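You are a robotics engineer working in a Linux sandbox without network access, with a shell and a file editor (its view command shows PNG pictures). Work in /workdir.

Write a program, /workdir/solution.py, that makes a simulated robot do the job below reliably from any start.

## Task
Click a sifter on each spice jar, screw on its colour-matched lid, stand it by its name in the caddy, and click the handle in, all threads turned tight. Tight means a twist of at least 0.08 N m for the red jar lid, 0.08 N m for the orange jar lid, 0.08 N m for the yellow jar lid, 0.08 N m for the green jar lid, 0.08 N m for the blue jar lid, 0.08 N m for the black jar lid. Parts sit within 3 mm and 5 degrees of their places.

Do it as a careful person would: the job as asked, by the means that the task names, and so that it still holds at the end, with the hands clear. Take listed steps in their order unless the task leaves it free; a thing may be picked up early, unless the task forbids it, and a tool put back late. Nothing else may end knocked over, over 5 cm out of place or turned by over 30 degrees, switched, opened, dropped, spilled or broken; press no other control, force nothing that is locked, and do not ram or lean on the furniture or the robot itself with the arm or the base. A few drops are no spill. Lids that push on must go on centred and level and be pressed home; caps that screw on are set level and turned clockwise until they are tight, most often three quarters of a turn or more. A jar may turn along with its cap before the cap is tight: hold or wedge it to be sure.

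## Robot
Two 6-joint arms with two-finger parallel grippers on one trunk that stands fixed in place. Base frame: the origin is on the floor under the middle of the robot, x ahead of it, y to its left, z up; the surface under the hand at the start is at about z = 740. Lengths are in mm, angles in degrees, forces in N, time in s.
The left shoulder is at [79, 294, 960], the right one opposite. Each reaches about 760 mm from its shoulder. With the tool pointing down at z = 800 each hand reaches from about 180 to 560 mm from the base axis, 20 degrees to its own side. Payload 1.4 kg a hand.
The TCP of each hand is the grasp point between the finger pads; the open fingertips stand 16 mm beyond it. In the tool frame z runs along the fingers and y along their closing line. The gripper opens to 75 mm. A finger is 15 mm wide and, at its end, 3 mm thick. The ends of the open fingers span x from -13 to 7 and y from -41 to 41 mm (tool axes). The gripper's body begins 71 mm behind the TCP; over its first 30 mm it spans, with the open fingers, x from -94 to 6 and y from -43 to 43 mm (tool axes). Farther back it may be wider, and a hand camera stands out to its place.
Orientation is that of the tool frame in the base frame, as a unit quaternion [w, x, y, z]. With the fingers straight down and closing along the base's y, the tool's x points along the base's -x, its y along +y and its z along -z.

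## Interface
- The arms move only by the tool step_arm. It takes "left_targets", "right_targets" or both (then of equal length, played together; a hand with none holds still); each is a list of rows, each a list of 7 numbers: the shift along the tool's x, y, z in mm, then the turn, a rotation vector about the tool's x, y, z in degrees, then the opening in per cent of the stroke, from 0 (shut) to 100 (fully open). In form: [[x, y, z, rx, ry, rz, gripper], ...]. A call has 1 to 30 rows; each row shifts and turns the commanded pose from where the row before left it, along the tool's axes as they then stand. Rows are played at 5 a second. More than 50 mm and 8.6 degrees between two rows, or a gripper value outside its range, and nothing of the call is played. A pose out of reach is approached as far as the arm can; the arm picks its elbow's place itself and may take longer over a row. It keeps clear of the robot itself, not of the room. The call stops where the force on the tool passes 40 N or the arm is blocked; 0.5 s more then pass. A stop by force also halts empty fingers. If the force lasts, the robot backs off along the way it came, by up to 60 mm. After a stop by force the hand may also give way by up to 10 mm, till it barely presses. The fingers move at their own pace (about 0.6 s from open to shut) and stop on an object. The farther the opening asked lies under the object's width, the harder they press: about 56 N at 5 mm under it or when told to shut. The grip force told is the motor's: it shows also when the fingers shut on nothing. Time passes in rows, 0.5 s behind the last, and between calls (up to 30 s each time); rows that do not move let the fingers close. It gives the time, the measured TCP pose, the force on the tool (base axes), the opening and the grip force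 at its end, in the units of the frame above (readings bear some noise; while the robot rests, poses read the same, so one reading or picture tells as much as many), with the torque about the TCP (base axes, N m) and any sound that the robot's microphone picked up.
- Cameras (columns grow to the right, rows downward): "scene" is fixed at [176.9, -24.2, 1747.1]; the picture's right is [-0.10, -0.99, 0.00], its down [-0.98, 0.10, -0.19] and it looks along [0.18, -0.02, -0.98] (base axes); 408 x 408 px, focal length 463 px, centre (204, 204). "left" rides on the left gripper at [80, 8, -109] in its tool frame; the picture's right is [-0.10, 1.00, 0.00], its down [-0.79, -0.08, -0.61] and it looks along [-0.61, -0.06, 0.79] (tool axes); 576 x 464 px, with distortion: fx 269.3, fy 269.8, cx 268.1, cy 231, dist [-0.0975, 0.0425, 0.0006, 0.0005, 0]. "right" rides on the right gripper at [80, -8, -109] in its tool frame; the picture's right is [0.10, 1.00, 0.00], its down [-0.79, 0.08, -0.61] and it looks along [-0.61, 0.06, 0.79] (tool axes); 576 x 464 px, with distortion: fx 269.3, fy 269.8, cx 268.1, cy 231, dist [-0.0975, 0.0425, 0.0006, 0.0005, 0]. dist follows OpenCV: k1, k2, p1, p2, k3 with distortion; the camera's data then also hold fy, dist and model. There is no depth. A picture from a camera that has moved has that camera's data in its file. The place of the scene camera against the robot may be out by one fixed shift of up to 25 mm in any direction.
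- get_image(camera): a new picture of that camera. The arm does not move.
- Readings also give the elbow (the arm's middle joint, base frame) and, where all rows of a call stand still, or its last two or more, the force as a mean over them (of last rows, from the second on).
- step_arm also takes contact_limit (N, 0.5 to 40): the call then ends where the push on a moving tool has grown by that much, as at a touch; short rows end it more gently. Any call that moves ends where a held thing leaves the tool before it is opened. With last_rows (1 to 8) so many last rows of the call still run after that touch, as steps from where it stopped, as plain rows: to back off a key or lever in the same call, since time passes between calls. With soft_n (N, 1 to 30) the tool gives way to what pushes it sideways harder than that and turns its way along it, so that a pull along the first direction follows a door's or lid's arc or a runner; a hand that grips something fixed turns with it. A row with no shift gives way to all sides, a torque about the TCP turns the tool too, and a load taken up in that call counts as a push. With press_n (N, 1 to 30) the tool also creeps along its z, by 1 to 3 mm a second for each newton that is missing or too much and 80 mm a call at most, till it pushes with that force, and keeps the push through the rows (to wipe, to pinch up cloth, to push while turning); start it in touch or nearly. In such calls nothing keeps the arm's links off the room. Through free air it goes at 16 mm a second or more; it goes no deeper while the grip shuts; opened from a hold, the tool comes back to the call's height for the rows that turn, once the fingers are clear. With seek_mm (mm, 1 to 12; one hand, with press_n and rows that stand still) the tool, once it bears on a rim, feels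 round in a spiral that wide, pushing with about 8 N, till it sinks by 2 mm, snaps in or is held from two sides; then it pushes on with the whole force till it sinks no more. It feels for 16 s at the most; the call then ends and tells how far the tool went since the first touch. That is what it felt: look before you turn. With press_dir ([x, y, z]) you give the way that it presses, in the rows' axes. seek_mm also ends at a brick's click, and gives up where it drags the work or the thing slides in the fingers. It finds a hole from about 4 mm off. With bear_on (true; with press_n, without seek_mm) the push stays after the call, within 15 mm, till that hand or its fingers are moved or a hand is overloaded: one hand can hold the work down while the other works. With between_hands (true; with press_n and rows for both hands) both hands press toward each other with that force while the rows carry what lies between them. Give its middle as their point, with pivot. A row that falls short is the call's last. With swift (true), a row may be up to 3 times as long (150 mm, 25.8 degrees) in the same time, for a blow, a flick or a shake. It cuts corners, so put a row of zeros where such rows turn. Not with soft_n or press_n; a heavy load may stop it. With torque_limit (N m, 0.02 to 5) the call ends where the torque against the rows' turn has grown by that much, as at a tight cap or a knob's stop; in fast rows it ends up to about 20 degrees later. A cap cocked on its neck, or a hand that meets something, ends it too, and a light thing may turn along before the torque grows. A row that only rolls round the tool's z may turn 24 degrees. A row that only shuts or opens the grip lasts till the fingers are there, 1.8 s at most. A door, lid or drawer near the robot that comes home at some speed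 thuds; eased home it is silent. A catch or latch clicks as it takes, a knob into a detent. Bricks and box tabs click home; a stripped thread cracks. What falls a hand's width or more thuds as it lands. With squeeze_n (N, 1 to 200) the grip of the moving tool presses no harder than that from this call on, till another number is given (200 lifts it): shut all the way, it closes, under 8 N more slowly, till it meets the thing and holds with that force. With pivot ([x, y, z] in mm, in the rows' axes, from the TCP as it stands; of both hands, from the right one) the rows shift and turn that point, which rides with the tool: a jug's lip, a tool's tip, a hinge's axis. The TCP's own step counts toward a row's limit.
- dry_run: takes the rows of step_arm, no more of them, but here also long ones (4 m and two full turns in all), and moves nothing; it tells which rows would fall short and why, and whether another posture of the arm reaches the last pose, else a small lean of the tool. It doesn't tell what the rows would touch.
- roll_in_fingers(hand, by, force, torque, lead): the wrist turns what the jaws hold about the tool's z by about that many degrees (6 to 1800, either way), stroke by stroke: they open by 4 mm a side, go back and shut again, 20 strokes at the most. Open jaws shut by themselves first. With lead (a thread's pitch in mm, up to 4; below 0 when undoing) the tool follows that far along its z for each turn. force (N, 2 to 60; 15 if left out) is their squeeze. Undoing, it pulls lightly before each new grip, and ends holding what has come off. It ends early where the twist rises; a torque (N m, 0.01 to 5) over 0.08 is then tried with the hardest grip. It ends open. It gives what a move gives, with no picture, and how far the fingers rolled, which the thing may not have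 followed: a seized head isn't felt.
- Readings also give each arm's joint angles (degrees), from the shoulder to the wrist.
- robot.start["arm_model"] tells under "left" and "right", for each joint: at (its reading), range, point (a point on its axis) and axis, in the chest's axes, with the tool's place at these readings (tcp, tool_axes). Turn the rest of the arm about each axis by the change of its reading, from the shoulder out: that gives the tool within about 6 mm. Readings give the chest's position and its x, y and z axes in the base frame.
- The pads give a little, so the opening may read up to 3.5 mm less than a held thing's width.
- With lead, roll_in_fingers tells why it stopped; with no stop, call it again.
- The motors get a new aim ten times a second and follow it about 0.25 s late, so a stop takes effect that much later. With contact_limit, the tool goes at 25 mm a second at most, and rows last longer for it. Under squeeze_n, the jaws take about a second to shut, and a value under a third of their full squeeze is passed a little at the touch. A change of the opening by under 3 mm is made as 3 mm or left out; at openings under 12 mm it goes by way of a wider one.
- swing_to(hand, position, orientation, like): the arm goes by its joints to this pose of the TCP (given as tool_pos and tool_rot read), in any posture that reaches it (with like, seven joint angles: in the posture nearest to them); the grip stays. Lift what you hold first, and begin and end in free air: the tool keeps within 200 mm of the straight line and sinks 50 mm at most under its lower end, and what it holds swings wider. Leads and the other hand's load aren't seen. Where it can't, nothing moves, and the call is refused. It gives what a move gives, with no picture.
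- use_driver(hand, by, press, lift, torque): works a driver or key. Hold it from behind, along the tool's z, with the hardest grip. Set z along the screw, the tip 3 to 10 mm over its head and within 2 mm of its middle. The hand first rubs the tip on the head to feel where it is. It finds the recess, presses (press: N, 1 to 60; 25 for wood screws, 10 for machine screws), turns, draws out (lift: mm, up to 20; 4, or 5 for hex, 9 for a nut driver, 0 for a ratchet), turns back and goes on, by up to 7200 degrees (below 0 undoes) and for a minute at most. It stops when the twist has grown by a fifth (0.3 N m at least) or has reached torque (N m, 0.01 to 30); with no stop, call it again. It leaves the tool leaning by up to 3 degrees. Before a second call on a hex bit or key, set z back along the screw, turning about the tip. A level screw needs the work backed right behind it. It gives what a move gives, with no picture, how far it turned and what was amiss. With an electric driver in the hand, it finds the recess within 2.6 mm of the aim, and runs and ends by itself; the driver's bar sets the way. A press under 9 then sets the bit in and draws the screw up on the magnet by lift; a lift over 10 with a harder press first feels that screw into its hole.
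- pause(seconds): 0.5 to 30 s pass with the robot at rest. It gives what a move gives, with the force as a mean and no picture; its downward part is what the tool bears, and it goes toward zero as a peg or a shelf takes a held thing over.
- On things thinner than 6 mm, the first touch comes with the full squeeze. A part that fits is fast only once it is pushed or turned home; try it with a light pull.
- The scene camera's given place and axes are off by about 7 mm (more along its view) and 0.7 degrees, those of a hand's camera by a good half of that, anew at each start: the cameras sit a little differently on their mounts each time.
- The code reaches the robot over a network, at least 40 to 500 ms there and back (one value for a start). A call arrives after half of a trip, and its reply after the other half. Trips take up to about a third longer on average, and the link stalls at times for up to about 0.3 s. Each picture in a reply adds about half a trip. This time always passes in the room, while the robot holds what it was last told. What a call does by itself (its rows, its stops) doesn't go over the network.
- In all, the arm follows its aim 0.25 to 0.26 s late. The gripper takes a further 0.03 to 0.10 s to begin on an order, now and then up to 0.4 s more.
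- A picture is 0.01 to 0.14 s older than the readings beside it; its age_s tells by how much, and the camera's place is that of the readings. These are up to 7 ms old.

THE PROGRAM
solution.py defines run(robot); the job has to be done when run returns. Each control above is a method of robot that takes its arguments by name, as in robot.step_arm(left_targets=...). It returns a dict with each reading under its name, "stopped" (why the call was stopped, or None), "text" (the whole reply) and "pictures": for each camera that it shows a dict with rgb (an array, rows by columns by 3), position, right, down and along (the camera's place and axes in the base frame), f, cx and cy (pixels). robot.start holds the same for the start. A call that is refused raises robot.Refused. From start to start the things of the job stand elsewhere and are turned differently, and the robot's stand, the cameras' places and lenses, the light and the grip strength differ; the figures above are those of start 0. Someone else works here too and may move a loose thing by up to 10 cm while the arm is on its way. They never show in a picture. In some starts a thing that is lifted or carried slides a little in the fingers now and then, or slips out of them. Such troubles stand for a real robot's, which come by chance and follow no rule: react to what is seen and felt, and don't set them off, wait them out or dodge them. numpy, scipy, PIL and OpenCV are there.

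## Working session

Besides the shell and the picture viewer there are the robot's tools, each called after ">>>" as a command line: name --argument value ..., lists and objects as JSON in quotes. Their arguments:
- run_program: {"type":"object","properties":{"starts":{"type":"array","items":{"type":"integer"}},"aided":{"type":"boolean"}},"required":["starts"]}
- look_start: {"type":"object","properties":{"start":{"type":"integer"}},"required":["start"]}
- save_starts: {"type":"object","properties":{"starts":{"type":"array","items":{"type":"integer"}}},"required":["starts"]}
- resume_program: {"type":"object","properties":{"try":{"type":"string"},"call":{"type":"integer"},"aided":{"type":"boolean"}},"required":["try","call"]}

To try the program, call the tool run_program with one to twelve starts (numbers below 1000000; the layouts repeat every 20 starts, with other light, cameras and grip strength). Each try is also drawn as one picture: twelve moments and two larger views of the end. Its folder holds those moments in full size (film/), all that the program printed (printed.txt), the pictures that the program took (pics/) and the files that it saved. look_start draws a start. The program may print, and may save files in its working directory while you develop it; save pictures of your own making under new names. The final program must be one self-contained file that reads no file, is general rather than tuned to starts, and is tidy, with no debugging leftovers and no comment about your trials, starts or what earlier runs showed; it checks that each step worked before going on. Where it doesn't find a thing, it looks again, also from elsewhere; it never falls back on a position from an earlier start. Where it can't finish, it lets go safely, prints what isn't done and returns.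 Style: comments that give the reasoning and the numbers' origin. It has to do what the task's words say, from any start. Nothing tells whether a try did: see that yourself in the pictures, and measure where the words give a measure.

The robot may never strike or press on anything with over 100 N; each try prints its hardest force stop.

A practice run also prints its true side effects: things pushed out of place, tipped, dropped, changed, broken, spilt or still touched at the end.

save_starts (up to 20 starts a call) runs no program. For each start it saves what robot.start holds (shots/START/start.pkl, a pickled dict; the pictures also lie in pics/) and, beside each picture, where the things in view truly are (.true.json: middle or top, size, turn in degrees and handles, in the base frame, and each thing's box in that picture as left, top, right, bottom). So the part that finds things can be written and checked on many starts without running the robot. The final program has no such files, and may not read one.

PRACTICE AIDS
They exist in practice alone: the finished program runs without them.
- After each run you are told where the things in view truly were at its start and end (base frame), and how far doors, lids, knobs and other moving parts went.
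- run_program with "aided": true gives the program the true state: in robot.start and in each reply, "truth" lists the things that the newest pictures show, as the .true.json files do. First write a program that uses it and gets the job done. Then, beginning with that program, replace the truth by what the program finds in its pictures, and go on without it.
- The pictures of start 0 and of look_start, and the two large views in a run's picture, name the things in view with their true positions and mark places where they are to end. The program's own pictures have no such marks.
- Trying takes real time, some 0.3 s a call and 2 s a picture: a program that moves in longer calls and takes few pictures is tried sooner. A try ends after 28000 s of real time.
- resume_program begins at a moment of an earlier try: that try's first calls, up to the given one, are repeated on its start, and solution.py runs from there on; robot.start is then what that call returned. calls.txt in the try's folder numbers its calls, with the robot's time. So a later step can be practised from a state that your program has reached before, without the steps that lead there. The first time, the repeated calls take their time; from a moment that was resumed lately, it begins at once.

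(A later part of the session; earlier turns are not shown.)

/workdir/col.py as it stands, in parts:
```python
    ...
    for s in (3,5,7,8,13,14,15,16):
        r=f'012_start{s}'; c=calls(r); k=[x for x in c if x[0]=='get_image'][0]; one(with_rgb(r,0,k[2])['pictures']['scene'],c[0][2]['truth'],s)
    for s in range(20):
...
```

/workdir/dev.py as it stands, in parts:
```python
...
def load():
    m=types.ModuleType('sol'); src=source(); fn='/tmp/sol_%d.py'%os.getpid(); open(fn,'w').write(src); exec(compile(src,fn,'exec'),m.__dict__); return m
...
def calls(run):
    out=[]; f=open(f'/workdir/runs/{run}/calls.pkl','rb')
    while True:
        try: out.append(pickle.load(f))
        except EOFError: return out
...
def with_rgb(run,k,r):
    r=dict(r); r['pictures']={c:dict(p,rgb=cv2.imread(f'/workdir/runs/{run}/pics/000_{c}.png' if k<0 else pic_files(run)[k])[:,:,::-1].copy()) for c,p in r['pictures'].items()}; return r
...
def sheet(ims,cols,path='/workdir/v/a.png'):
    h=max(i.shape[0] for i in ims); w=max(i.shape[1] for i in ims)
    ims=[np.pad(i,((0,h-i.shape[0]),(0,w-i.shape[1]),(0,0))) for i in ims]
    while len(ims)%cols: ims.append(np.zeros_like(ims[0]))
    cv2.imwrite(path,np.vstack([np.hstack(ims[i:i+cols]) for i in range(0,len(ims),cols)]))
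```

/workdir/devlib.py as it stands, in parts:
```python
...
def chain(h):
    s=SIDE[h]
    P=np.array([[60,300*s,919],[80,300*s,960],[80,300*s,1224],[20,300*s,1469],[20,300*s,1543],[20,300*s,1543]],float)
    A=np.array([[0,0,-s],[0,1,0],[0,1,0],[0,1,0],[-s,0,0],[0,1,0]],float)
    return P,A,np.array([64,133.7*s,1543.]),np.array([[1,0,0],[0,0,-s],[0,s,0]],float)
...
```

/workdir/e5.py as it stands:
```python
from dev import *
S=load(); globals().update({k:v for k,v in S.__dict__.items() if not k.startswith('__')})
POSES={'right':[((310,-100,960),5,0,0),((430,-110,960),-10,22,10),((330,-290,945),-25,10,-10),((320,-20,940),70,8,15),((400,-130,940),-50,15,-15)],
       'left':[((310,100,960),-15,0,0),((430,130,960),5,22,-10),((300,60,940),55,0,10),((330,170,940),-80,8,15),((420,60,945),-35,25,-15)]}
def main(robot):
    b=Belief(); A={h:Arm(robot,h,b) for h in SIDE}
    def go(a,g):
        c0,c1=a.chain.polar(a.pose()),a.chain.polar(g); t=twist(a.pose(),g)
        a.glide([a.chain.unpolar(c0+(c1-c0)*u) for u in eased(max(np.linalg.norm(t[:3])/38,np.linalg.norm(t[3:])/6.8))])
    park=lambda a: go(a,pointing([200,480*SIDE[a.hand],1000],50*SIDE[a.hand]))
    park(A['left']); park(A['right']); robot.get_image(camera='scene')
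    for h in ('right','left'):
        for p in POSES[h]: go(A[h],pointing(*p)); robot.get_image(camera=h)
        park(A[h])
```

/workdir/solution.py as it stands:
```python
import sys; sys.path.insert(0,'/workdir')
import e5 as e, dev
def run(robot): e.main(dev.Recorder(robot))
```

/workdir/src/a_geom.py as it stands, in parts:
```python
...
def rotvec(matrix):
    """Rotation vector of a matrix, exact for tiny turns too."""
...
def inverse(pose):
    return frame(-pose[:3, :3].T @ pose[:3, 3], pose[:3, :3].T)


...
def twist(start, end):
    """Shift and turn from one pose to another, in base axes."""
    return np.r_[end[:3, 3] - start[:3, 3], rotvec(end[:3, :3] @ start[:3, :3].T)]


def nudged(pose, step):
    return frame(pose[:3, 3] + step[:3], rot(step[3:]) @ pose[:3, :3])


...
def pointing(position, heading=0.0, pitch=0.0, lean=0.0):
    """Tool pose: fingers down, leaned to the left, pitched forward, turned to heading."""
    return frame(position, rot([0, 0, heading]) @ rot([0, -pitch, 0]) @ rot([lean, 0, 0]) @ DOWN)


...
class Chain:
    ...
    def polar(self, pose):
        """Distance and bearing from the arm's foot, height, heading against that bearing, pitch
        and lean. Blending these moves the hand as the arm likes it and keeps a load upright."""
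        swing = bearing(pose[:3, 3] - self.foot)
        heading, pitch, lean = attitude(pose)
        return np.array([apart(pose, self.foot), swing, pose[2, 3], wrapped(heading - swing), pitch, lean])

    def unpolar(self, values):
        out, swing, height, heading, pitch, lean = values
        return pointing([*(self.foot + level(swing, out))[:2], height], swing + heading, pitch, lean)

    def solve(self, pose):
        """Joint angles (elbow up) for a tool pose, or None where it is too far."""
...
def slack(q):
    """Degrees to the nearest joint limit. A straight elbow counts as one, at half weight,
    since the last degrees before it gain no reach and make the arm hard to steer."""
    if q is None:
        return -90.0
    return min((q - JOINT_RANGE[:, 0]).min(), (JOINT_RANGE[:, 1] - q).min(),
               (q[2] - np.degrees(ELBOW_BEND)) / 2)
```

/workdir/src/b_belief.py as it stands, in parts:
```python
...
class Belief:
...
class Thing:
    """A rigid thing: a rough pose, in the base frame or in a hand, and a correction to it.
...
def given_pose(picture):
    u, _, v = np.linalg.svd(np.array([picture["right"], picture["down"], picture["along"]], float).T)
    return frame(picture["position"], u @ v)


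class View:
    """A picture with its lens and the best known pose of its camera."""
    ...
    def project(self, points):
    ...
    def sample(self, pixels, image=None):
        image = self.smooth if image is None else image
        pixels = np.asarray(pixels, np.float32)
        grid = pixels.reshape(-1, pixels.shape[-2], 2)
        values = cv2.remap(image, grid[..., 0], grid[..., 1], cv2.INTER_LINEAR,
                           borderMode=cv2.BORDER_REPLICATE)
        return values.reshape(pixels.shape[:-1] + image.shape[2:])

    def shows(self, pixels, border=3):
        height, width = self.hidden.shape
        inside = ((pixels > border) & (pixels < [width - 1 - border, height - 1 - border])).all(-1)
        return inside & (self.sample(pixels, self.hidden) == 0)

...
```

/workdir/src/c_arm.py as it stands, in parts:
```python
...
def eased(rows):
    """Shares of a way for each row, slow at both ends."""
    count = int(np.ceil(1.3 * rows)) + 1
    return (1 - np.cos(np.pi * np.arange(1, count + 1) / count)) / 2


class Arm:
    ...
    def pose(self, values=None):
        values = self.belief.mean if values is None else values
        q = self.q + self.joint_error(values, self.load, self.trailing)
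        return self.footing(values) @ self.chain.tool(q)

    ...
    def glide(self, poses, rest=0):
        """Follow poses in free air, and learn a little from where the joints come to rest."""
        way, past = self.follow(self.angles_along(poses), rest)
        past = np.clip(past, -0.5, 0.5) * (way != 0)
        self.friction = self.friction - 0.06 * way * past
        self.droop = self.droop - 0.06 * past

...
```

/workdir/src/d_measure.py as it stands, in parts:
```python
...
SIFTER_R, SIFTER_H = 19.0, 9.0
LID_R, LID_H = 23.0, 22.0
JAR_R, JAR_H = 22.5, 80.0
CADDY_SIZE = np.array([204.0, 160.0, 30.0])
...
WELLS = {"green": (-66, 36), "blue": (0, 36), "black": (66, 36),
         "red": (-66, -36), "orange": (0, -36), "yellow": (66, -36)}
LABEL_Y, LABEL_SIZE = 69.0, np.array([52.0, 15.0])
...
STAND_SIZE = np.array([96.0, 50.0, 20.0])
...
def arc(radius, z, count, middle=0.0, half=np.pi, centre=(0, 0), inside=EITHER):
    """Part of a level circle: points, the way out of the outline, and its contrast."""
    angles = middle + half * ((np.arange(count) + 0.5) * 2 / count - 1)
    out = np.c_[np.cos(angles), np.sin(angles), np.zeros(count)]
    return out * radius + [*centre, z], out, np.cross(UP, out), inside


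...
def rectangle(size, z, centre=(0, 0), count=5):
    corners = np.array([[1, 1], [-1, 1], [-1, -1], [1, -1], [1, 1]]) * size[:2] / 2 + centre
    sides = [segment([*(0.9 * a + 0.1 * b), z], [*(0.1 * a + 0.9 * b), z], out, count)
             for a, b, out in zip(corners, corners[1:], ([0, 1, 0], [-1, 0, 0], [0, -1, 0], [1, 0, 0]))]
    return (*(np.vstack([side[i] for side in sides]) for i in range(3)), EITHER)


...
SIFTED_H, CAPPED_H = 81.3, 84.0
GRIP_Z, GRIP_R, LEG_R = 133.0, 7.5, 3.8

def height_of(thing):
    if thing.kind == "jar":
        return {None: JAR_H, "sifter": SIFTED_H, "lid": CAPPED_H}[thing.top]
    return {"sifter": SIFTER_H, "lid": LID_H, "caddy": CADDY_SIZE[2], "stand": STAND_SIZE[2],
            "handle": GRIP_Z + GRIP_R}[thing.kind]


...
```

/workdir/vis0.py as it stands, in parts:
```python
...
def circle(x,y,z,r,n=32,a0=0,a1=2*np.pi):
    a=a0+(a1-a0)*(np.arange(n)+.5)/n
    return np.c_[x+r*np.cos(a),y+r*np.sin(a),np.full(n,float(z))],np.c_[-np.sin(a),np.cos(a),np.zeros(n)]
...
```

```bash
cd /workdir
cat > src/e_find.py <<'EOF'


# --------------------------------------------------------------------------
# Finding: colour patterns, looked for all over the table
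# --------------------------------------------------------------------------

CELL = 3.0
GRID = np.stack(np.meshgrid(np.arange(120, 900, CELL), np.arange(-660, 540, CELL), indexing="ij"), -1)

# A tint is log red/green, log blue/green and log brightness, each less that of the table,
# which takes out the light's and the camera's cast.
TINTS = {
    "table": (0, 0, 0), "white": (-0.14, 0.18, 0.6), "glass": (-0.15, 0.17, 0.2),
    "wood": (0.17, -0.13, -0.36), "well": (0.12, -0.04, -0.75),
    "red lid": (0.93, 0.14, -0.4), "orange lid": (0.51, -0.72, -0.18), "yellow lid": (0.04, -0.85, 0.06),
    "green lid": (-0.75, -0.36, -0.37), "blue lid": (-0.62, 0.75, -0.3), "black lid": (-0.14, 0.22, -0.85),
    "red spice": (0.5, 0.09, -0.58), "orange spice": (0.45, -0.02, -0.38), "yellow spice": (0.11, -0.44, -0.26),
    "green spice": (-0.17, -0.1, -0.47), "blue spice": (-0.08, 0.04, 0.16), "black spice": (-0.08, 0.14, -0.56),
    "red label": (0.35, 0.08, -0.1), "orange label": (0.24, -0.1, 0.1), "yellow label": (0.04, -0.5, 0.07),
    "green label": (-0.22, -0.05, 0.0), "blue label": (-0.14, 0.43, 0.0), "black label": (-0.06, 0.12, -0.2)}


def ring(radius, count, centre=(0, 0)):
    return arc(radius, 0, count, centre=centre)[0][:, :2]


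def pattern(thing):
    """What a thing looks like from above: tint, height, points and weight. A weight below zero
    marks where that tint must end. A perfect match scores 1."""
    def disc(tint, z, radius):
        return [(tint, z, np.vstack([ring(radius - 4, 12), ring(radius / 4, 4)]), 1),
                (tint, z, ring(radius + 5, 16), -1)]

    if thing.kind == "sifter" or thing.top == "sifter":
        return disc("white", height_of(thing), SIFTER_R)
    if thing.kind == "lid" or thing.top == "lid":
        return disc(thing.colour + " lid", height_of(thing), LID_R)
    if thing.kind == "jar":
        return [("glass", JAR_H, ring(16, 16), 0.5), ("glass", JAR_H, ring(7, 8), -0.2),
                (thing.colour + " spice", JAR_H, ring(7, 8), 0.5),
                (thing.colour + " spice", JAR_H, ring(16, 16), -0.2), ("table", JAR_H, ring(16, 16), -0.5)]
    if thing.kind == "caddy":
        z = CADDY_SIZE[2]
        between = [(x, y) for x in (-96, -33, 33, 96) for y in (-56, -16, 16, 56)]
        return [("wood", z, np.array(between + [(-66, 0), (0, 0), (66, 0)]), 0.3),
                ("well", z, np.vstack([ring(13, 3, well) for well in WELLS.values()]), 0.3)] + [
                (colour + " label", z, np.array([(x + dx, np.sign(y) * LABEL_Y) for dx in (-18, 0, 18)]), 0.4 / 6)
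                for colour, (x, y) in WELLS.items()]
    z = STAND_SIZE[2]
    return [("wood", z, np.array([(x, y) for x in (-42, -20, 0, 20, 42) for y in (-19, 19)]), 0.7),
            ("wood", z, rectangle(STAND_SIZE + 16, z, count=4)[0][:, :2], -0.7),
            ("wood", STAND_FLOOR + GRIP_Z, np.array([(-14, 0), (0, 0), (14, 0)]), 0.3)]


class Chart:
    """A view laid out on level planes over the table."""

    def __init__(self, view):
        self.view, self.planes, self.likenesses = view, {}, {}
        colours, shown = self.plane(0.0)
        middle = shown & (np.abs(GRID - [450, -80]) < [220, 320]).all(-1)
        self.table = np.median(colours[middle], 0) if middle.sum() > 500 else None

    def plane(self, z):
        if z not in self.planes:
            points = np.dstack([GRID, np.full(GRID.shape[:2], TABLE + z)])
            pixels = self.view.project(points)
            image = cv2.GaussianBlur(self.view.smooth, (0, 0), 0.01 + 1.2 * self.view.dist.any())
            ahead = (points - self.view.eye) @ self.view.pose[:3, 2] > 40
            self.planes[z] = self.view.sample(pixels, image), self.view.shows(pixels) & ahead
        return self.planes[z]

    def tints(self, colours):
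        logs = np.log((colours + 12) / (self.table + 12))      # 12 grey levels calm the dark's grain
        return np.stack([logs[..., 0] - logs[..., 1], logs[..., 2] - logs[..., 1], logs.mean(-1)], -1)

    def likeness(self, tint, z):
        """0 to 1 for each cell. Hues hold to 0.06; strong colours also vary in strength."""
        if (tint, z) not in self.likenesses:
            colours, shown = self.plane(z)
            off = self.tints(colours) - TINTS[tint]
            strength = np.hypot(*TINTS[tint][:2])
            along = off[..., :2] @ np.array(TINTS[tint][:2]) / (strength + 1e-9)
            across = (off[..., :2] ** 2).sum(-1) - along ** 2
            distance = (across / (0.06 + 0.1 * strength) ** 2 + (along / (0.04 + 0.3 * strength)) ** 2
                        + (off[..., 2] / 0.3) ** 2)
            self.likenesses[tint, z] = (np.exp(-distance / 2) * shown).astype(np.float32)
        return self.likenesses[tint, z]

    def scores(self, thing):
        """For each cell, how well the thing would fit there, and at which turn."""
        best, turn = np.full(GRID.shape[:2], -1.0, np.float32), np.zeros(GRID.shape[:2])
        rim, (rows, columns) = 45, best.shape
        parts = [(np.pad(self.likeness(tint, z), rim), points, weight) for tint, z, points, weight in pattern(thing)]
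        for yaw in range(0, {"caddy": 360, "stand": 180}.get(thing.kind, 1), 4):
            score = np.zeros_like(best)
            for image, points, weight in parts:
                cells = np.rint(points @ rot([0, 0, yaw])[:2, :2].T / CELL).astype(int) + rim
                score += weight / len(cells) * sum(image[i:i + rows, j:j + columns] for i, j in cells)
            turn[score > best] = yaw
            best = np.maximum(best, score)
        return best, turn
EOF
sed -i 's/^GRIP_Z, GRIP_R, LEG_R = 133.0, 7.5, 3.8/GRIP_Z, GRIP_R, LEG_R, STAND_FLOOR = 133.0, 7.5, 3.8, 4.0/' src/d_measure.py
cat > fd.py <<'EOF'
from dev import *
S=load(); globals().update({k:v for k,v in S.__dict__.items() if not k.startswith('__')})
COL=dict(paprika='red',cayenne='orange',curry='yellow',thyme='green',garlic='blue',pepper='black')
def peaks(sc,n,r=10):
    sc=sc.copy(); out=[]
    for _ in range(n):
        i,j=np.unravel_index(sc.argmax(),sc.shape); out.append((sc[i,j],i,j)); sc[max(i-r,0):i+r,max(j-r,0):j+r]=-1
    return out
def one(p,tag):
    b=Belief(); v=View(p,given_pose(p)); t=time.time(); ch=Chart(v); im=cv2.resize(v.rgb[:,:,::-1],None,fx=2,fy=2,interpolation=cv2.INTER_CUBIC); txt=str(tag)
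    for k,c in [('caddy',None),('stand',None),('sifter',None)]+[(k,c) for k in ('lid','jar') for c in WELLS]:
        th=Thing(b,k,c); sc,turn=ch.scores(th); n=6 if k=='sifter' else 1; pk=peaks(sc,n+1,25 if k in('caddy','stand') else 10)
        txt+=' | %s %.2f %.2f'%((c or k)[:3]+k[0],pk[-2][0],pk[-1][0])
        for m,(s,i,j) in enumerate(pk):
            px=v.project([*GRID[i,j],740+height_of(th)])*2; cv2.putText(im,'%s%d'%((c or k)[:3]+k[0],s*100),tuple(int(x) for x in px+[0,10*(m>=n)]),0,.4,(255,0,0) if m<n else (0,0,255),1,cv2.LINE_AA)
            if m<n and c and k=='lid' and c in('blue','black'): txt+=str(ch.tints(ch.plane(22.)[0][i,j]))
    print(txt,'%.1fs'%(time.time()-t)); return im
ims=[]
for s in (3,5,7,8,13,14,15,16):
    r=f'012_start{s}'; c=calls(r); k=[x for x in c if x[0]=='get_image'][0]; ims.append(one(with_rgb(r,0,k[2])['pictures']['scene'],s))
sheet(ims[2:],3)
EOF
python3 fd.py
```

```text
3 | cadc 0.65 0.34 | stas 0.56 0.50 | sifs 0.66 0.53 | grel 0.91 0.19 | blul 0.90 0.17[-0.65  0.81 -0.26] | blal 0.90 0.65[-0.16  0.22 -0.89] | redl 0.87 0.20 | oral 0.89 0.05 | yell 0.87 0.25 | grej 0.81 0.37 | bluj 0.75 0.39 | blaj 0.77 0.44 | redj 0.79 0.43 | oraj 0.57 0.52 | yelj 0.59 0.39 0.4s
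5 | cadc 0.69 0.29 | stas 0.62 0.58 | sifs 0.86 0.48 | grel 0.95 0.15 | blul 0.94 0.13[-0.65  0.8  -0.33] | blal 0.87 0.59[-0.16  0.24 -0.73] | redl 0.94 0.19 | oral 0.90 0.07 | yell 0.90 0.24 | grej 0.82 0.39 | bluj 0.75 0.43 | blaj 0.64 0.58 | redj 0.77 0.46 | oraj 0.57 0.49 | yelj 0.64 0.43 0.4s
7 | cadc 0.70 0.34 | stas 0.58 0.57 | sifs 0.65 0.60 | grel 0.84 0.16 | blul 0.85 0.13[-0.64  0.76 -0.26] | blal 0.87 0.61[-0.17  0.25 -0.84] | redl 0.80 0.16 | oral 0.64 0.06 | yell 0.43 0.20 | grej 0.71 0.39 | bluj 0.76 0.40 | blaj 0.83 0.55 | redj 0.71 0.47 | oraj 0.59 0.43 | yelj 0.63 0.39 0.4s
8 | cadc 0.71 0.27 | stas 0.58 0.56 | sifs 0.92 0.58 | grel 0.93 0.17 | blul 0.90 0.15[-0.64  0.79 -0.24] | blal 0.88 0.55[-0.17  0.24 -0.72] | redl 0.93 0.19 | oral 0.87 0.05 | yell 0.88 0.30 | grej 0.81 0.41 | bluj 0.75 0.42 | blaj 0.85 0.47 | redj 0.83 0.46 | oraj 0.66 0.57 | yelj 0.72 0.41 0.4s
13 | cadc 0.69 0.33 | stas 0.58 0.51 | sifs 0.40 0.32 | grel 0.91 0.13 | blul 0.87 0.12[-0.63  0.79 -0.32] | blal 0.91 0.67[-0.17  0.22 -0.82] | redl 0.88 0.15 | oral 0.79 0.04 | yell 0.73 0.21 | grej 0.74 0.34 | bluj 0.69 0.36 | blaj 0.74 0.54 | redj 0.63 0.47 | oraj 0.58 0.38 | yelj 0.50 0.36 0.4s
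14 | cadc 0.68 0.33 | stas 0.62 0.55 | sifs 0.68 0.51 | grel 0.91 0.16 | blul 0.90 0.12[-0.66  0.78 -0.31] | blal 0.87 0.48[-0.15  0.25 -0.9 ] | redl 0.75 0.18 | oral 0.84 0.05 | yell 0.81 0.26 | grej 0.80 0.36 | bluj 0.74 0.42 | blaj 0.76 0.55 | redj 0.75 0.52 | oraj 0.64 0.46 | yelj 0.61 0.37 0.4s
15 | cadc 0.71 0.31 | stas 0.62 0.54 | sifs 0.71 0.54 | grel 0.87 0.14 | blul 0.83 0.12[-0.66  0.79 -0.3 ] | blal 0.86 0.64[-0.15  0.24 -0.82] | redl 0.77 0.15 | oral 0.76 0.05 | yell 0.78 0.28 | grej 0.80 0.40 | bluj 0.68 0.38 | blaj 0.80 0.43 | redj 0.69 0.51 | oraj 0.60 0.48 | yelj 0.67 0.39 0.4s
16 | cadc 0.65 0.35 | stas 0.59 0.55 | sifs 0.51 0.42 | grel 0.80 0.15 | blul 0.86 0.14[-0.65  0.78 -0.41] | blal 0.68 0.56[-0.2   0.23 -0.61] | redl 0.53 0.16 | oral 0.63 0.05 | yell 0.67 0.17 | grej 0.79 0.37 | bluj 0.75 0.40 | blaj 0.77 0.50 | redj 0.76 0.45 | oraj 0.58 0.44 | yelj 0.65 0.39 0.4s
```

View /workdir/v/a.png

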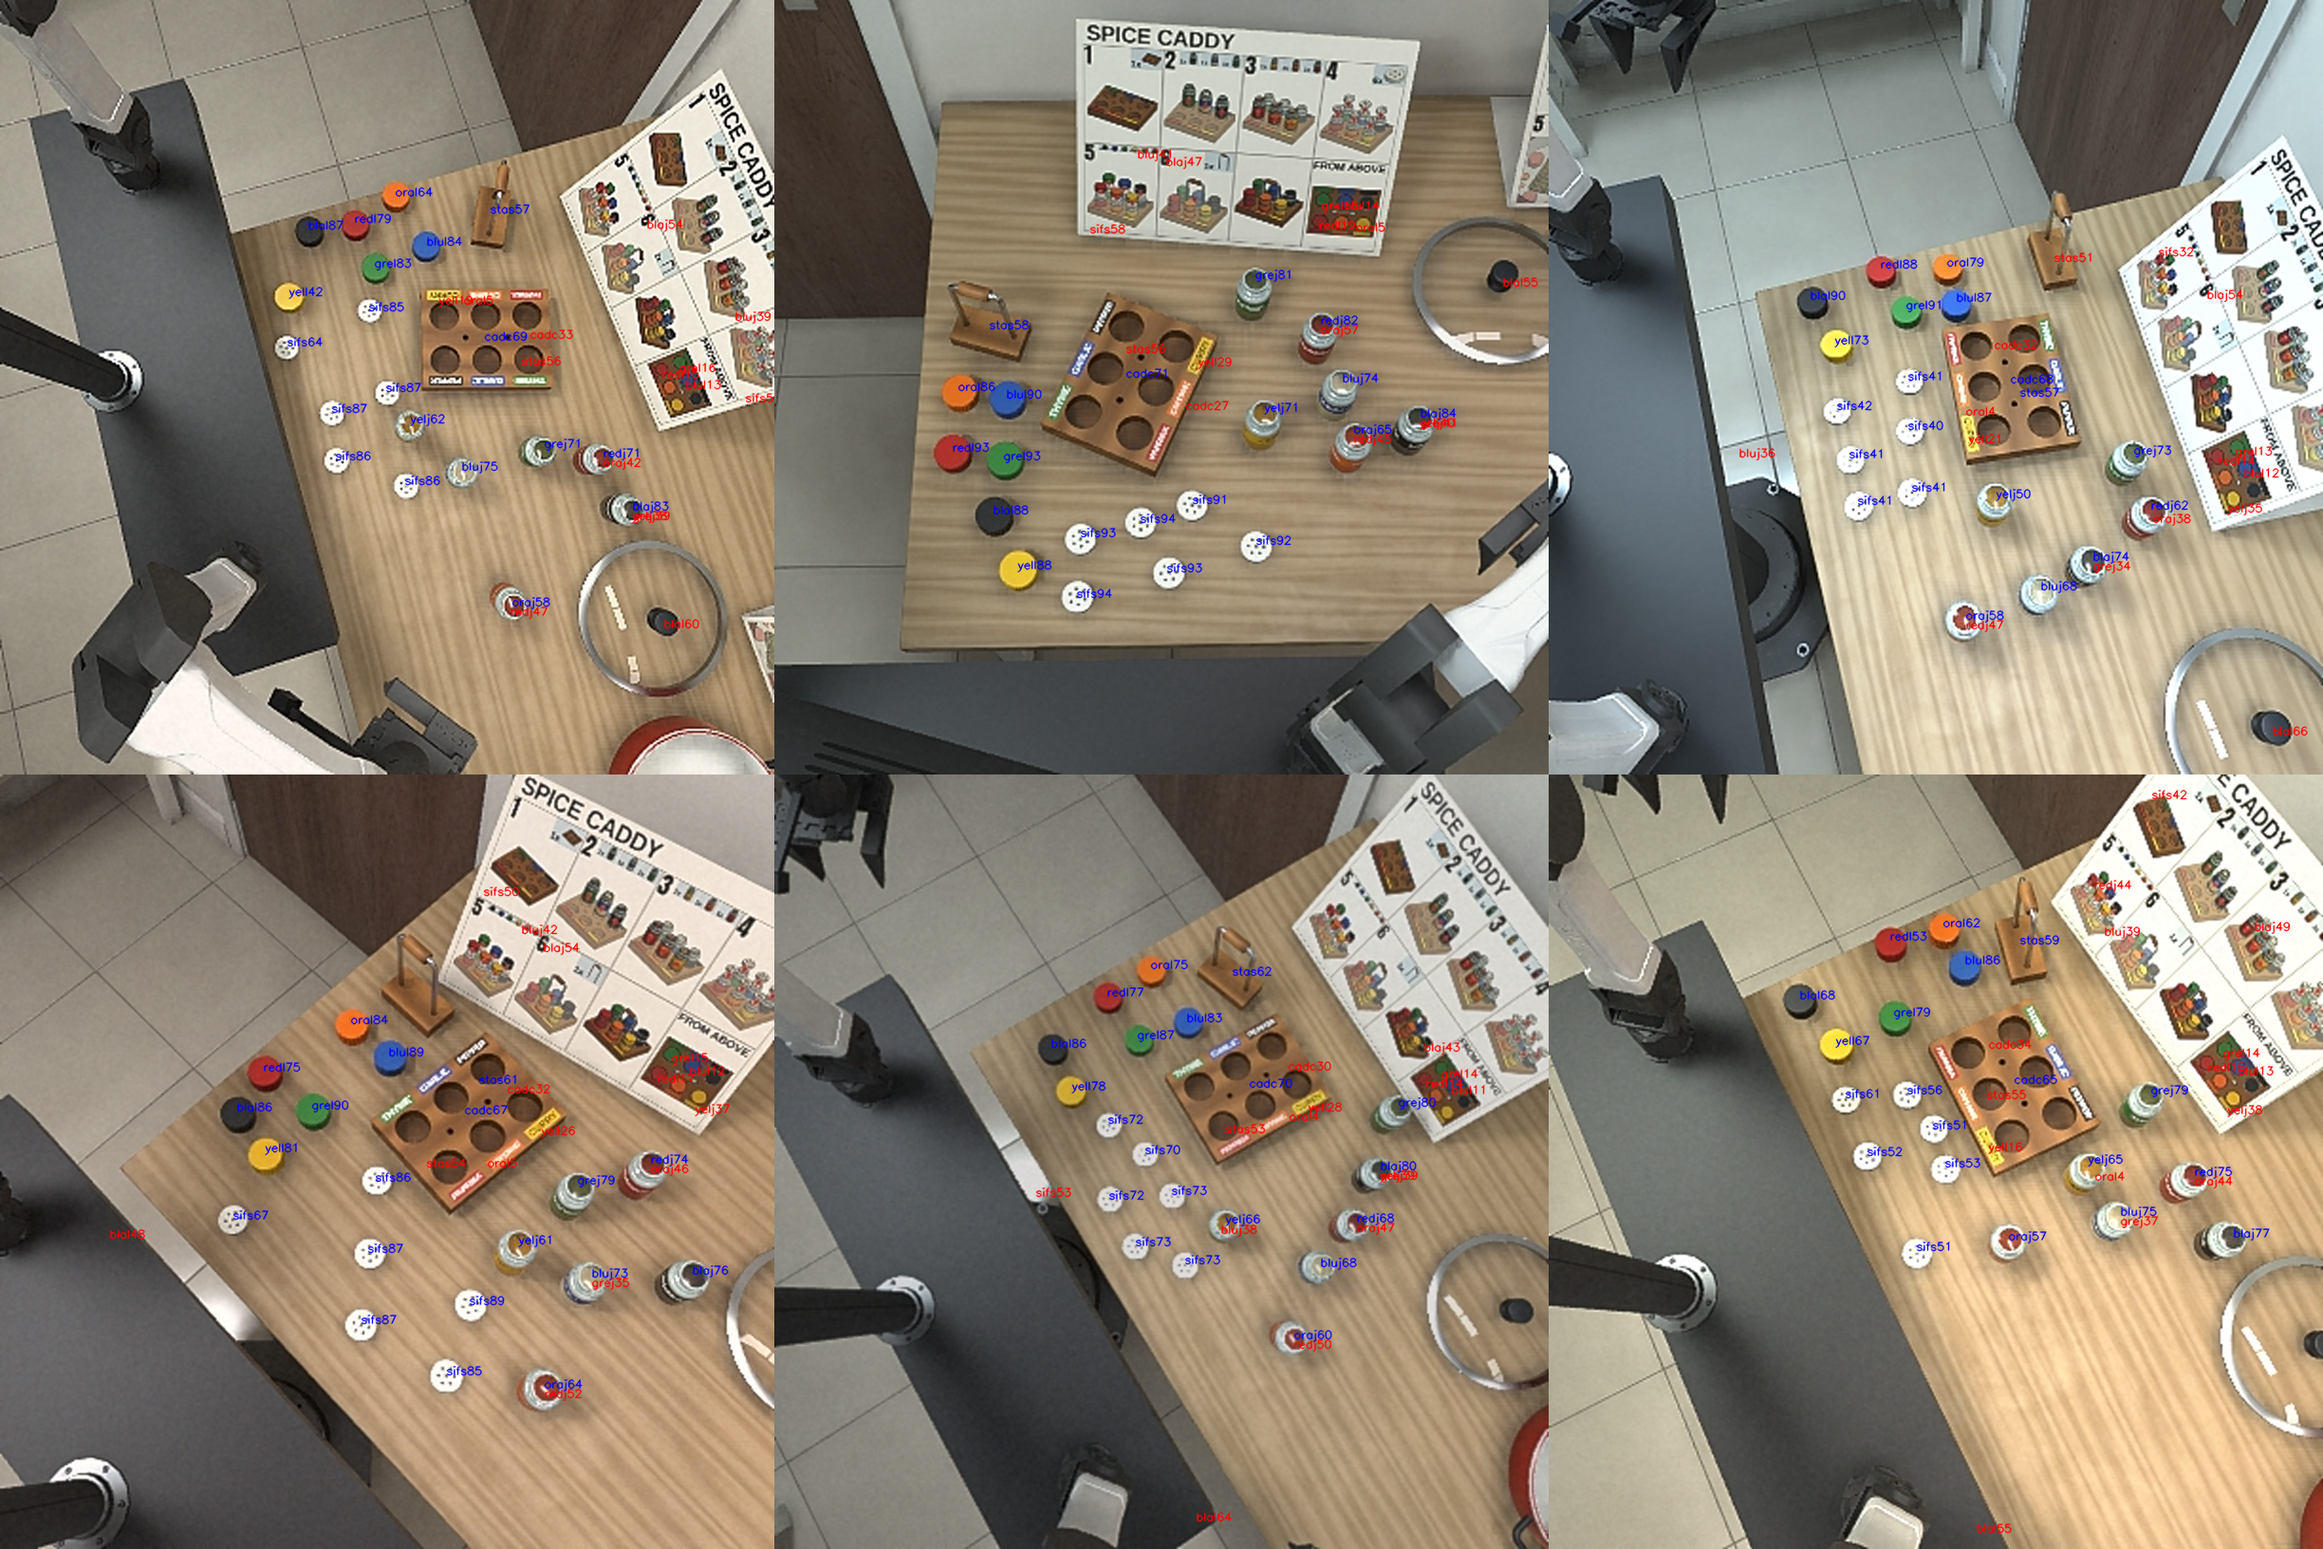

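```bash
cd /workdir && cat > rm.py <<'EOF'
from dev import *
S=load(); globals().update({k:v for k,v in S.__dict__.items() if not k.startswith('__')})
c=Chain('right')
def rng(z,h,p):
    r=[o for o in range(100,760,5) if slack(c.solve(c.unpolar([o,30,z,h,p,0])))>=4]
    return '%3d-%3d'%(r[0],r[-1]) if r else '   -   '
for z in (760,825,880,930,990):
    print('z',z,'headings 0 30 60 90 105')
    for p in (-15,0,10,20,30,40,50,60): print('  pitch %3d'%p,*[rng(z,h,p) for h in (0,30,60,90,105)])
EOF
python3 rm.py
```

```text
z 760 headings 0 30 60 90 105
  pitch -15 100-420 100-435 100-470 100-520 100-550
  pitch   0 100-485 100-490 100-510 110-530 120-540
  pitch  10 115-530 115-530 115-530 115-530 115-530
  pitch  20 155-570 150-565 135-550 110-530 110-520
  pitch  30 205-615 185-600 140-570 120-525 400-500
  pitch  40 245-655 220-635 135-590 215-520    -   
  pitch  50 280-690 250-670 135-605 350-505    -   
  pitch  60 330-715 270-695 180-620    -       -   
z 825 headings 0 30 60 90 105
  pitch -15 100-400 100-415 100-455 100-515 100-545
  pitch   0 100-480 100-485 100-500 100-520 100-530
  pitch  10 100-520 100-520 100-520 100-520 100-520
  pitch  20 100-560 100-555 100-540 100-520 110-500
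  pitch  30 145-605 105-595 100-560 120-515 400-475
  pitch  40 210-645 170-630 100-580 215-505    -   
  pitch  50 265-685 225-665 135-600 350-485    -   
  pitch  60 310-720 265-695 180-620    -       -   
z 880 headings 0 30 60 90 105
  pitch -15 100-365 100-380 100-425 100-495 100-525
  pitch   0 100-455 100-460 100-475 100-495 100-510
  pitch  10 100-505 100-505 100-505 100-495 100-490
  pitch  20 100-550 100-540 100-525 100-495 110-470
  pitch  30 100-590 100-580 100-545 120-485 400-440
  pitch  40 110-635 100-620 100-565 215-475    -   
  pitch  50 155-675 100-655 135-590 350-450    -   
  pitch  60 275-715 125-690 180-610    -       -   
z 930 headings 0 30 60 90 105
  pitch -15 100-305 100-325 100-380 100-460 100-500
  pitch   0 100-420 100-425 100-440 100-460 100-475
  pitch  10 100-480 100-480 100-475 100-460 100-450
  pitch  20 100-530 100-520 100-505 100-455 110-420
  pitch  30 100-575 100-560 100-530 120-445    -   
  pitch  40 100-620 100-600 110-550 215-425    -   
  pitch  50 130-665 115-640 135-570 350-375    -   
  pitch  60 175-700 135-675 180-595    -       -   
z 990 headings 0 30 60 90 105
  pitch -15    -       -       -    160-380 155-435
  pitch   0 110-340 115-345 130-360 150-385 160-395
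  pitch  10 100-430 100-425 115-410 155-380 190-350
  pitch  20 100-495 100-485 115-455 185-365    -   
  pitch  30 100-545 100-530 130-490 235-330    -   
  pitch  40 100-595 110-575 150-520    -       -   
  pitch  50 100-640 130-615 175-545    -       -   
  pitch  60 140-685 145-655 195-570    -       -   
```

```bash
cd /workdir && cat > tri.py <<'EOF'
from dev import *
S=load()
def ray(s,px):
    p=calls(f'012_start{s}')[0][2]['pictures']['scene']; P=S.given_pose(p); d=P[:3,:3]@np.r_[(np.array(px)-[p['cx'],p['cy']])/p['f'],1]; return P[:3,3]-[0,0,17],d/np.linalg.norm(d)
def tri(*obs):
    A=0;b=0
    for s,px in obs:
        o,d=ray(s,px); M=np.eye(3)-np.outer(d,d); A=A+M; b=b+M@o
    return np.linalg.solve(A,b)
print(tri((3,(361,358)),(7,(178,339.5))))
print(tri((7,(97.5,42.5)),(13,(59,93.6)),(15,(902/.961/2-408,987/.961/2-408)),(16,(1723/.961/2-816,932/.961/2-408))))
for s,px in ((7,(178,339.5)),(7,(97.5,42.5)),(8,(200,348))):
    o,d=ray(s,px); print([ (o+d*(z-o[2])/d[2]).round() for z in (740,800,860)])
EOF
python3 tri.py
```

```text
[ 171.59 -401.34  952.  ]
[161.39 429.34 866.47]
[array([ 149., -436.,  740.]), array([ 157., -425.,  800.]), array([ 165., -414.,  860.])]
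[array([156., 536., 740.]), array([163., 489., 800.]), array([171., 442., 860.])]
[array([ 174., -127.,  740.]), array([ 165., -127.,  800.]), array([ 157., -127.,  860.])]
```

```bash
cd /workdir && cat > e6.py <<'EOF'
from dev import *
S=load(); globals().update({k:v for k,v in S.__dict__.items() if not k.startswith('__')})
def main(robot):
    f=open('log.txt','w'); b=Belief(); A={h:Arm(robot,h,b) for h in SIDE}
    def go(a,g):
        c0,c1=a.chain.polar(a.pose()),a.chain.polar(g); t=twist(a.pose(),g)
        a.glide([a.chain.unpolar(c0+(c1-c0)*u) for u in eased(max(np.linalg.norm(t[:3])/38,np.linalg.norm(t[3:])/6.8))])
    park=lambda a: go(a,pointing([200,480*SIDE[a.hand],1000],50*SIDE[a.hand]))
    park(A['left']); a=A['right']; go(a,pointing([340,-100,940],20))
    def rows(poses):
        out=[]; p=a.aim
        for q in poses:
            s=inverse(p)@q; out.append([*s[:3,3].tolist(),*rotvec(s[:3,:3]).tolist(),70.]); p=q
        return out
    for y,z,h,p in ((-100,757,0,0),(-100,757,45,0),(-100,757,90,0),(-100,757,130,0),(-100,757,0,-20),(-100,820,0,0),(-100,820,90,0),(-100,780,0,30),(0,757,90,0),(-250,757,0,0)):
        xs=np.arange(370,130,-10); r=robot.dry_run(right_targets=rows([pointing([340,y,900],h,p)]+[pointing([x,y,z],h,p) for x in xs]))
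        print((y,z,h,p),'row k is x=390-10k:',r['text'][:900],file=f,flush=True)
EOF
sed -i 's/e5/e6/' solution.py; python3 - <<'EOF'
import json,glob,numpy as np
for s in range(20):
    tr=json.load(open(glob.glob(f'/workdir/shots/{s}/pics/*scene.true.json')[0])); tr=tr['things'] if isinstance(tr,dict) else tr
    t=sorted(tr,key=lambda t:t['centre'][0])[:3]; print(s,[(x['name'][-6:],round(x['centre'][0]),round(x['centre'][1])) for x in t])
EOF
```

```text
0 [('sifter', 214, -76), ('sifter', 251, 3), ('sifter', 283, -103)]
1 [('sifter', 249, -71), ('sifter', 261, 16), ('sifter', 284, 99)]
2 [('sifter', 232, -14), ('sifter', 270, 91), ('ar lid', 272, 164)]
3 [('sifter', 192, 29), ('sifter', 210, -189), ('sifter', 233, -101)]
4 [('sifter', 252, 18), ('sifter', 256, -151), ('ar lid', 324, 96)]
5 [('ne jar', 236, -221), ('er jar', 237, -359), ('sifter', 308, -11)]
6 [('sifter', 201, -101), ('sifter', 202, -31), ('ar lid', 260, 159)]
7 [('sifter', 195, 6), ('ar lid', 221, 83), ('sifter', 223, -191)]
8 [('sifter', 254, -39), ('sifter', 282, -150), ('ar lid', 286, 33)]
9 [('sifter', 249, 94), ('sifter', 265, -15), ('ar lid', 278, 161)]
10 [('sifter', 247, -62), ('sifter', 252, -218), ('sifter', 255, 23)]
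11 [('sifter', 198, 61), ('sifter', 221, -61), ('ar lid', 245, 214)]
12 [('sifter', 243, -10), ('sifter', 247, -76), ('sifter', 309, -163)]
13 [('sifter', 320, -104), ('sifter', 324, 39), ('sifter', 325, -37)]
14 [('sifter', 257, 159), ('sifter', 280, -53), ('sifter', 311, -167)]
15 [('sifter', 257, -84), ('sifter', 262, -3), ('ar lid', 299, 173)]
16 [('sifter', 221, -71), ('sifter', 221, 77), ('sifter', 229, 164)]
17 [('sifter', 234, -26), ('ar lid', 260, 169), ('sifter', 263, -94)]
18 [('sifter', 249, 34), ('sifter', 261, -49), ('sifter', 282, -153)]
19 [('sifter', 262, -2), ('sifter', 264, -181), ('sifter', 290, -68)]
```

>>> run_program --starts '[0]'

```text
start 0: the program ran to its end; ended at 7 s after 12 calls; force stops 0; side effects: none; picture: runs/013_start0/film.png
truly, at the start (base frame, mm): spice caddy middle [507.0, -5.0, 755.0], turned 75.0 degrees; paprika jar middle [531.0, -250.0, 780.0], turned -115.0 degrees; cayenne jar middle [397.0, -361.0, 780.0], turned -12.0 degrees; curry jar middle [343.0, -175.0, 780.0], turned 26.0 degrees; thyme jar middle [531.0, -175.0, 780.0], turned -115.0 degrees; garlic jar middle [438.0, -244.0, 780.0], turned -80.0 degrees; pepper jar middle [593.0, -334.0, 780.0], turned -76.0 degrees; sifter middle [343.0, -101.0, 745.0], turned -4.0 degrees; red jar lid middle [382.0, 246.0, 751.0], turned 167.0 degrees; sifter middle [283.0, -103.0, 745.0], turned -78.0 degrees; orange jar lid middle [492.0, 251.0, 751.0], turned 24.0 degrees; sifter middle [214.0, -76.0, 745.0], turned -71.0 degrees; yellow jar lid middle [312.0, 104.0, 751.0], turned 27.0 degrees; sifter middle [344.0, -38.0, 745.0], turned -86.0 degrees; green jar lid middle [390.0, 163.0, 751.0], turned 0.0 degrees; sifter middle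 [251.0, 3.0, 745.0], turned -86.0 degrees
truly, at the end (base frame, mm): spice caddy middle [507.0, -5.0, 755.0], turned 75.0 degrees; paprika jar middle [531.0, -250.0, 780.0], turned -115.0 degrees; cayenne jar middle [397.0, -361.0, 780.0], turned -12.0 degrees; curry jar middle [343.0, -175.0, 780.0], turned 26.0 degrees; thyme jar middle [531.0, -175.0, 780.0], turned -115.0 degrees; garlic jar middle [438.0, -244.0, 780.0], turned -80.0 degrees; pepper jar middle [593.0, -334.0, 780.0], turned -76.0 degrees; sifter middle [343.0, -101.0, 745.0], turned -4.0 degrees; red jar lid middle [382.0, 246.0, 751.0], turned 167.0 degrees; sifter middle [283.0, -103.0, 745.0], turned -78.0 degrees; orange jar lid middle [492.0, 251.0, 751.0], turned 24.0 degrees; sifter middle [214.0, -76.0, 745.0], turned -71.0 degrees; yellow jar lid middle [312.0, 104.0, 751.0], turned 27.0 degrees; sifter middle [344.0, -38.0, 745.0], turned -86.0 degrees; green jar lid middle [390.0, 163.0, 751.0], turned 0.0 degrees; sifter middle [251.0, 3.0, 745.0], turned -86.0 degrees
```

```bash
cd /workdir && cut -c1-700 runs/013_start0/log.txt
```

```text
(-100, 757, 0, 0) row k is x=390-10k: right hand would fall short: row 23, 24, 25 (row 23: the arm would meet the robot's body; short by 12.0 mm and 0.0 degrees; no clear posture reaches the last pose from here)
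(-100, 757, 45, 0) row k is x=390-10k: right hand would fall short: row 18, 19, 20, 21, 22, 23, 24, 25 (row 18: the arm would meet the robot's body; short by 4.0 mm and 0.0 degrees; no clear posture reaches the last pose from here)
(-100, 757, 90, 0) row k is x=390-10k: right hand would fall short: row 17, 18, 19, 20, 21, 22, 23, 24, 25 (row 17: the arm would meet the robot's body; short by 8.0 mm and 0.0 degrees; no clear posture reaches the last pose from here)
(-100, 757, 130, 0) row k is x=390-10k: right hand would fall short: row 13, 14, 15, 16, 17, 18, 19, 20, 21, 22, 23, 24, 25 (row 13: the arm would meet the robot's body; short by 12.0 mm and 0.0 degrees; no clear posture reaches the last pose from here)
(-100, 757, 0, -20) row k is x=390-10k: right hand would fall short: row 24, 25 (row 24: the arm would meet the robot's body; short by 8.0 mm and 0.0 degrees; no clear posture reaches the last pose from here; it does with the tool turned by [0.0, 30.0, 0.0] degrees about the base axes)
(-100, 820, 0, 0) row k is x=390-10k: right hand would fall short: row 23, 24, 25 (row 23: the arm would meet the robot's body; short by 11.0 mm and 0.0 degrees; no clear posture reaches the last pose from here)
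(-100, 820, 90, 0) row k is x=390-10k: right hand would fall short: row 18, 19, 20, 21, 22, 23, 24, 25 (row 18: the arm would meet the robot's body; short by 10.0 mm and 0.0 degrees; no clear posture reaches the last pose from here)
(-100, 780, 0, 30) row k is x=390-10k: right hand would fall short: row 8, 9, 10, 11, 12, 13, 14, 15, 16, 17, 18, 19, 20, 21, 22, 23, 24, 25 (row 8: the arm would meet the robot's body; short by 5.0 mm and 0.0 degrees; no clear posture reaches the last pose from here)
(0, 757, 90, 0) row k is x=390-10k: right hand would fall short: row 17, 18, 19, 20, 21, 22, 23, 24, 25 (row 17: the arm would meet the robot's body; short by 8.0 mm and 0.0 degrees; no clear posture reaches the last pose from here)
(-250, 757, 0, 0) row k is x=390-10k: right hand would fall short: row 19, 20, 21, 22, 23, 24, 25 (row 19: the arm would meet the robot's body; short by 5.0 mm and 0.0 degrees; no clear posture reaches the last pose from here)
```

```bash
cd /workdir && cat > pl.py <<'EOF'
from dev import *
S=load(); globals().update({k:v for k,v in S.__dict__.items() if not k.startswith('__')})
ims=[]
for s in (3,13):
    r=f'012_start{s}'; c=[x for x in calls(r) if x[0]=='get_image']
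    for k in (0,4):
        rep=with_rgb(r,k,c[k][2]); p=list(rep['pictures'].values())[0]; P=given_pose(p)
        if k==0: P=nudged(P,np.array({3:[-1.93,1.86,-22.86,.07,.32,.7],13:[10.93,8.57,-26.82,-.13,-.39,.44]}[s]))
        v=View(p,P); im=np.clip((v.rgb[:,:,::-1]/255.)**.6*255,0,255).astype(np.uint8); im=cv2.resize(im,None,fx=1.6,fy=1.6)
        for z,col in ((850,(255,0,0)),(880,(0,0,255))):
            pts=np.array([[160,y,z] for y in np.arange(-430,431,10.)]); pts=pts[(pts-v.eye)@P[:3,2]>20]
            for q in v.project(pts)*1.6: cv2.circle(im,(int(q[0]),int(q[1])),1,col,-1)
        ims.append(im)
sheet(ims,2)
EOF
python3 pl.py
```

```text
(no output)
```

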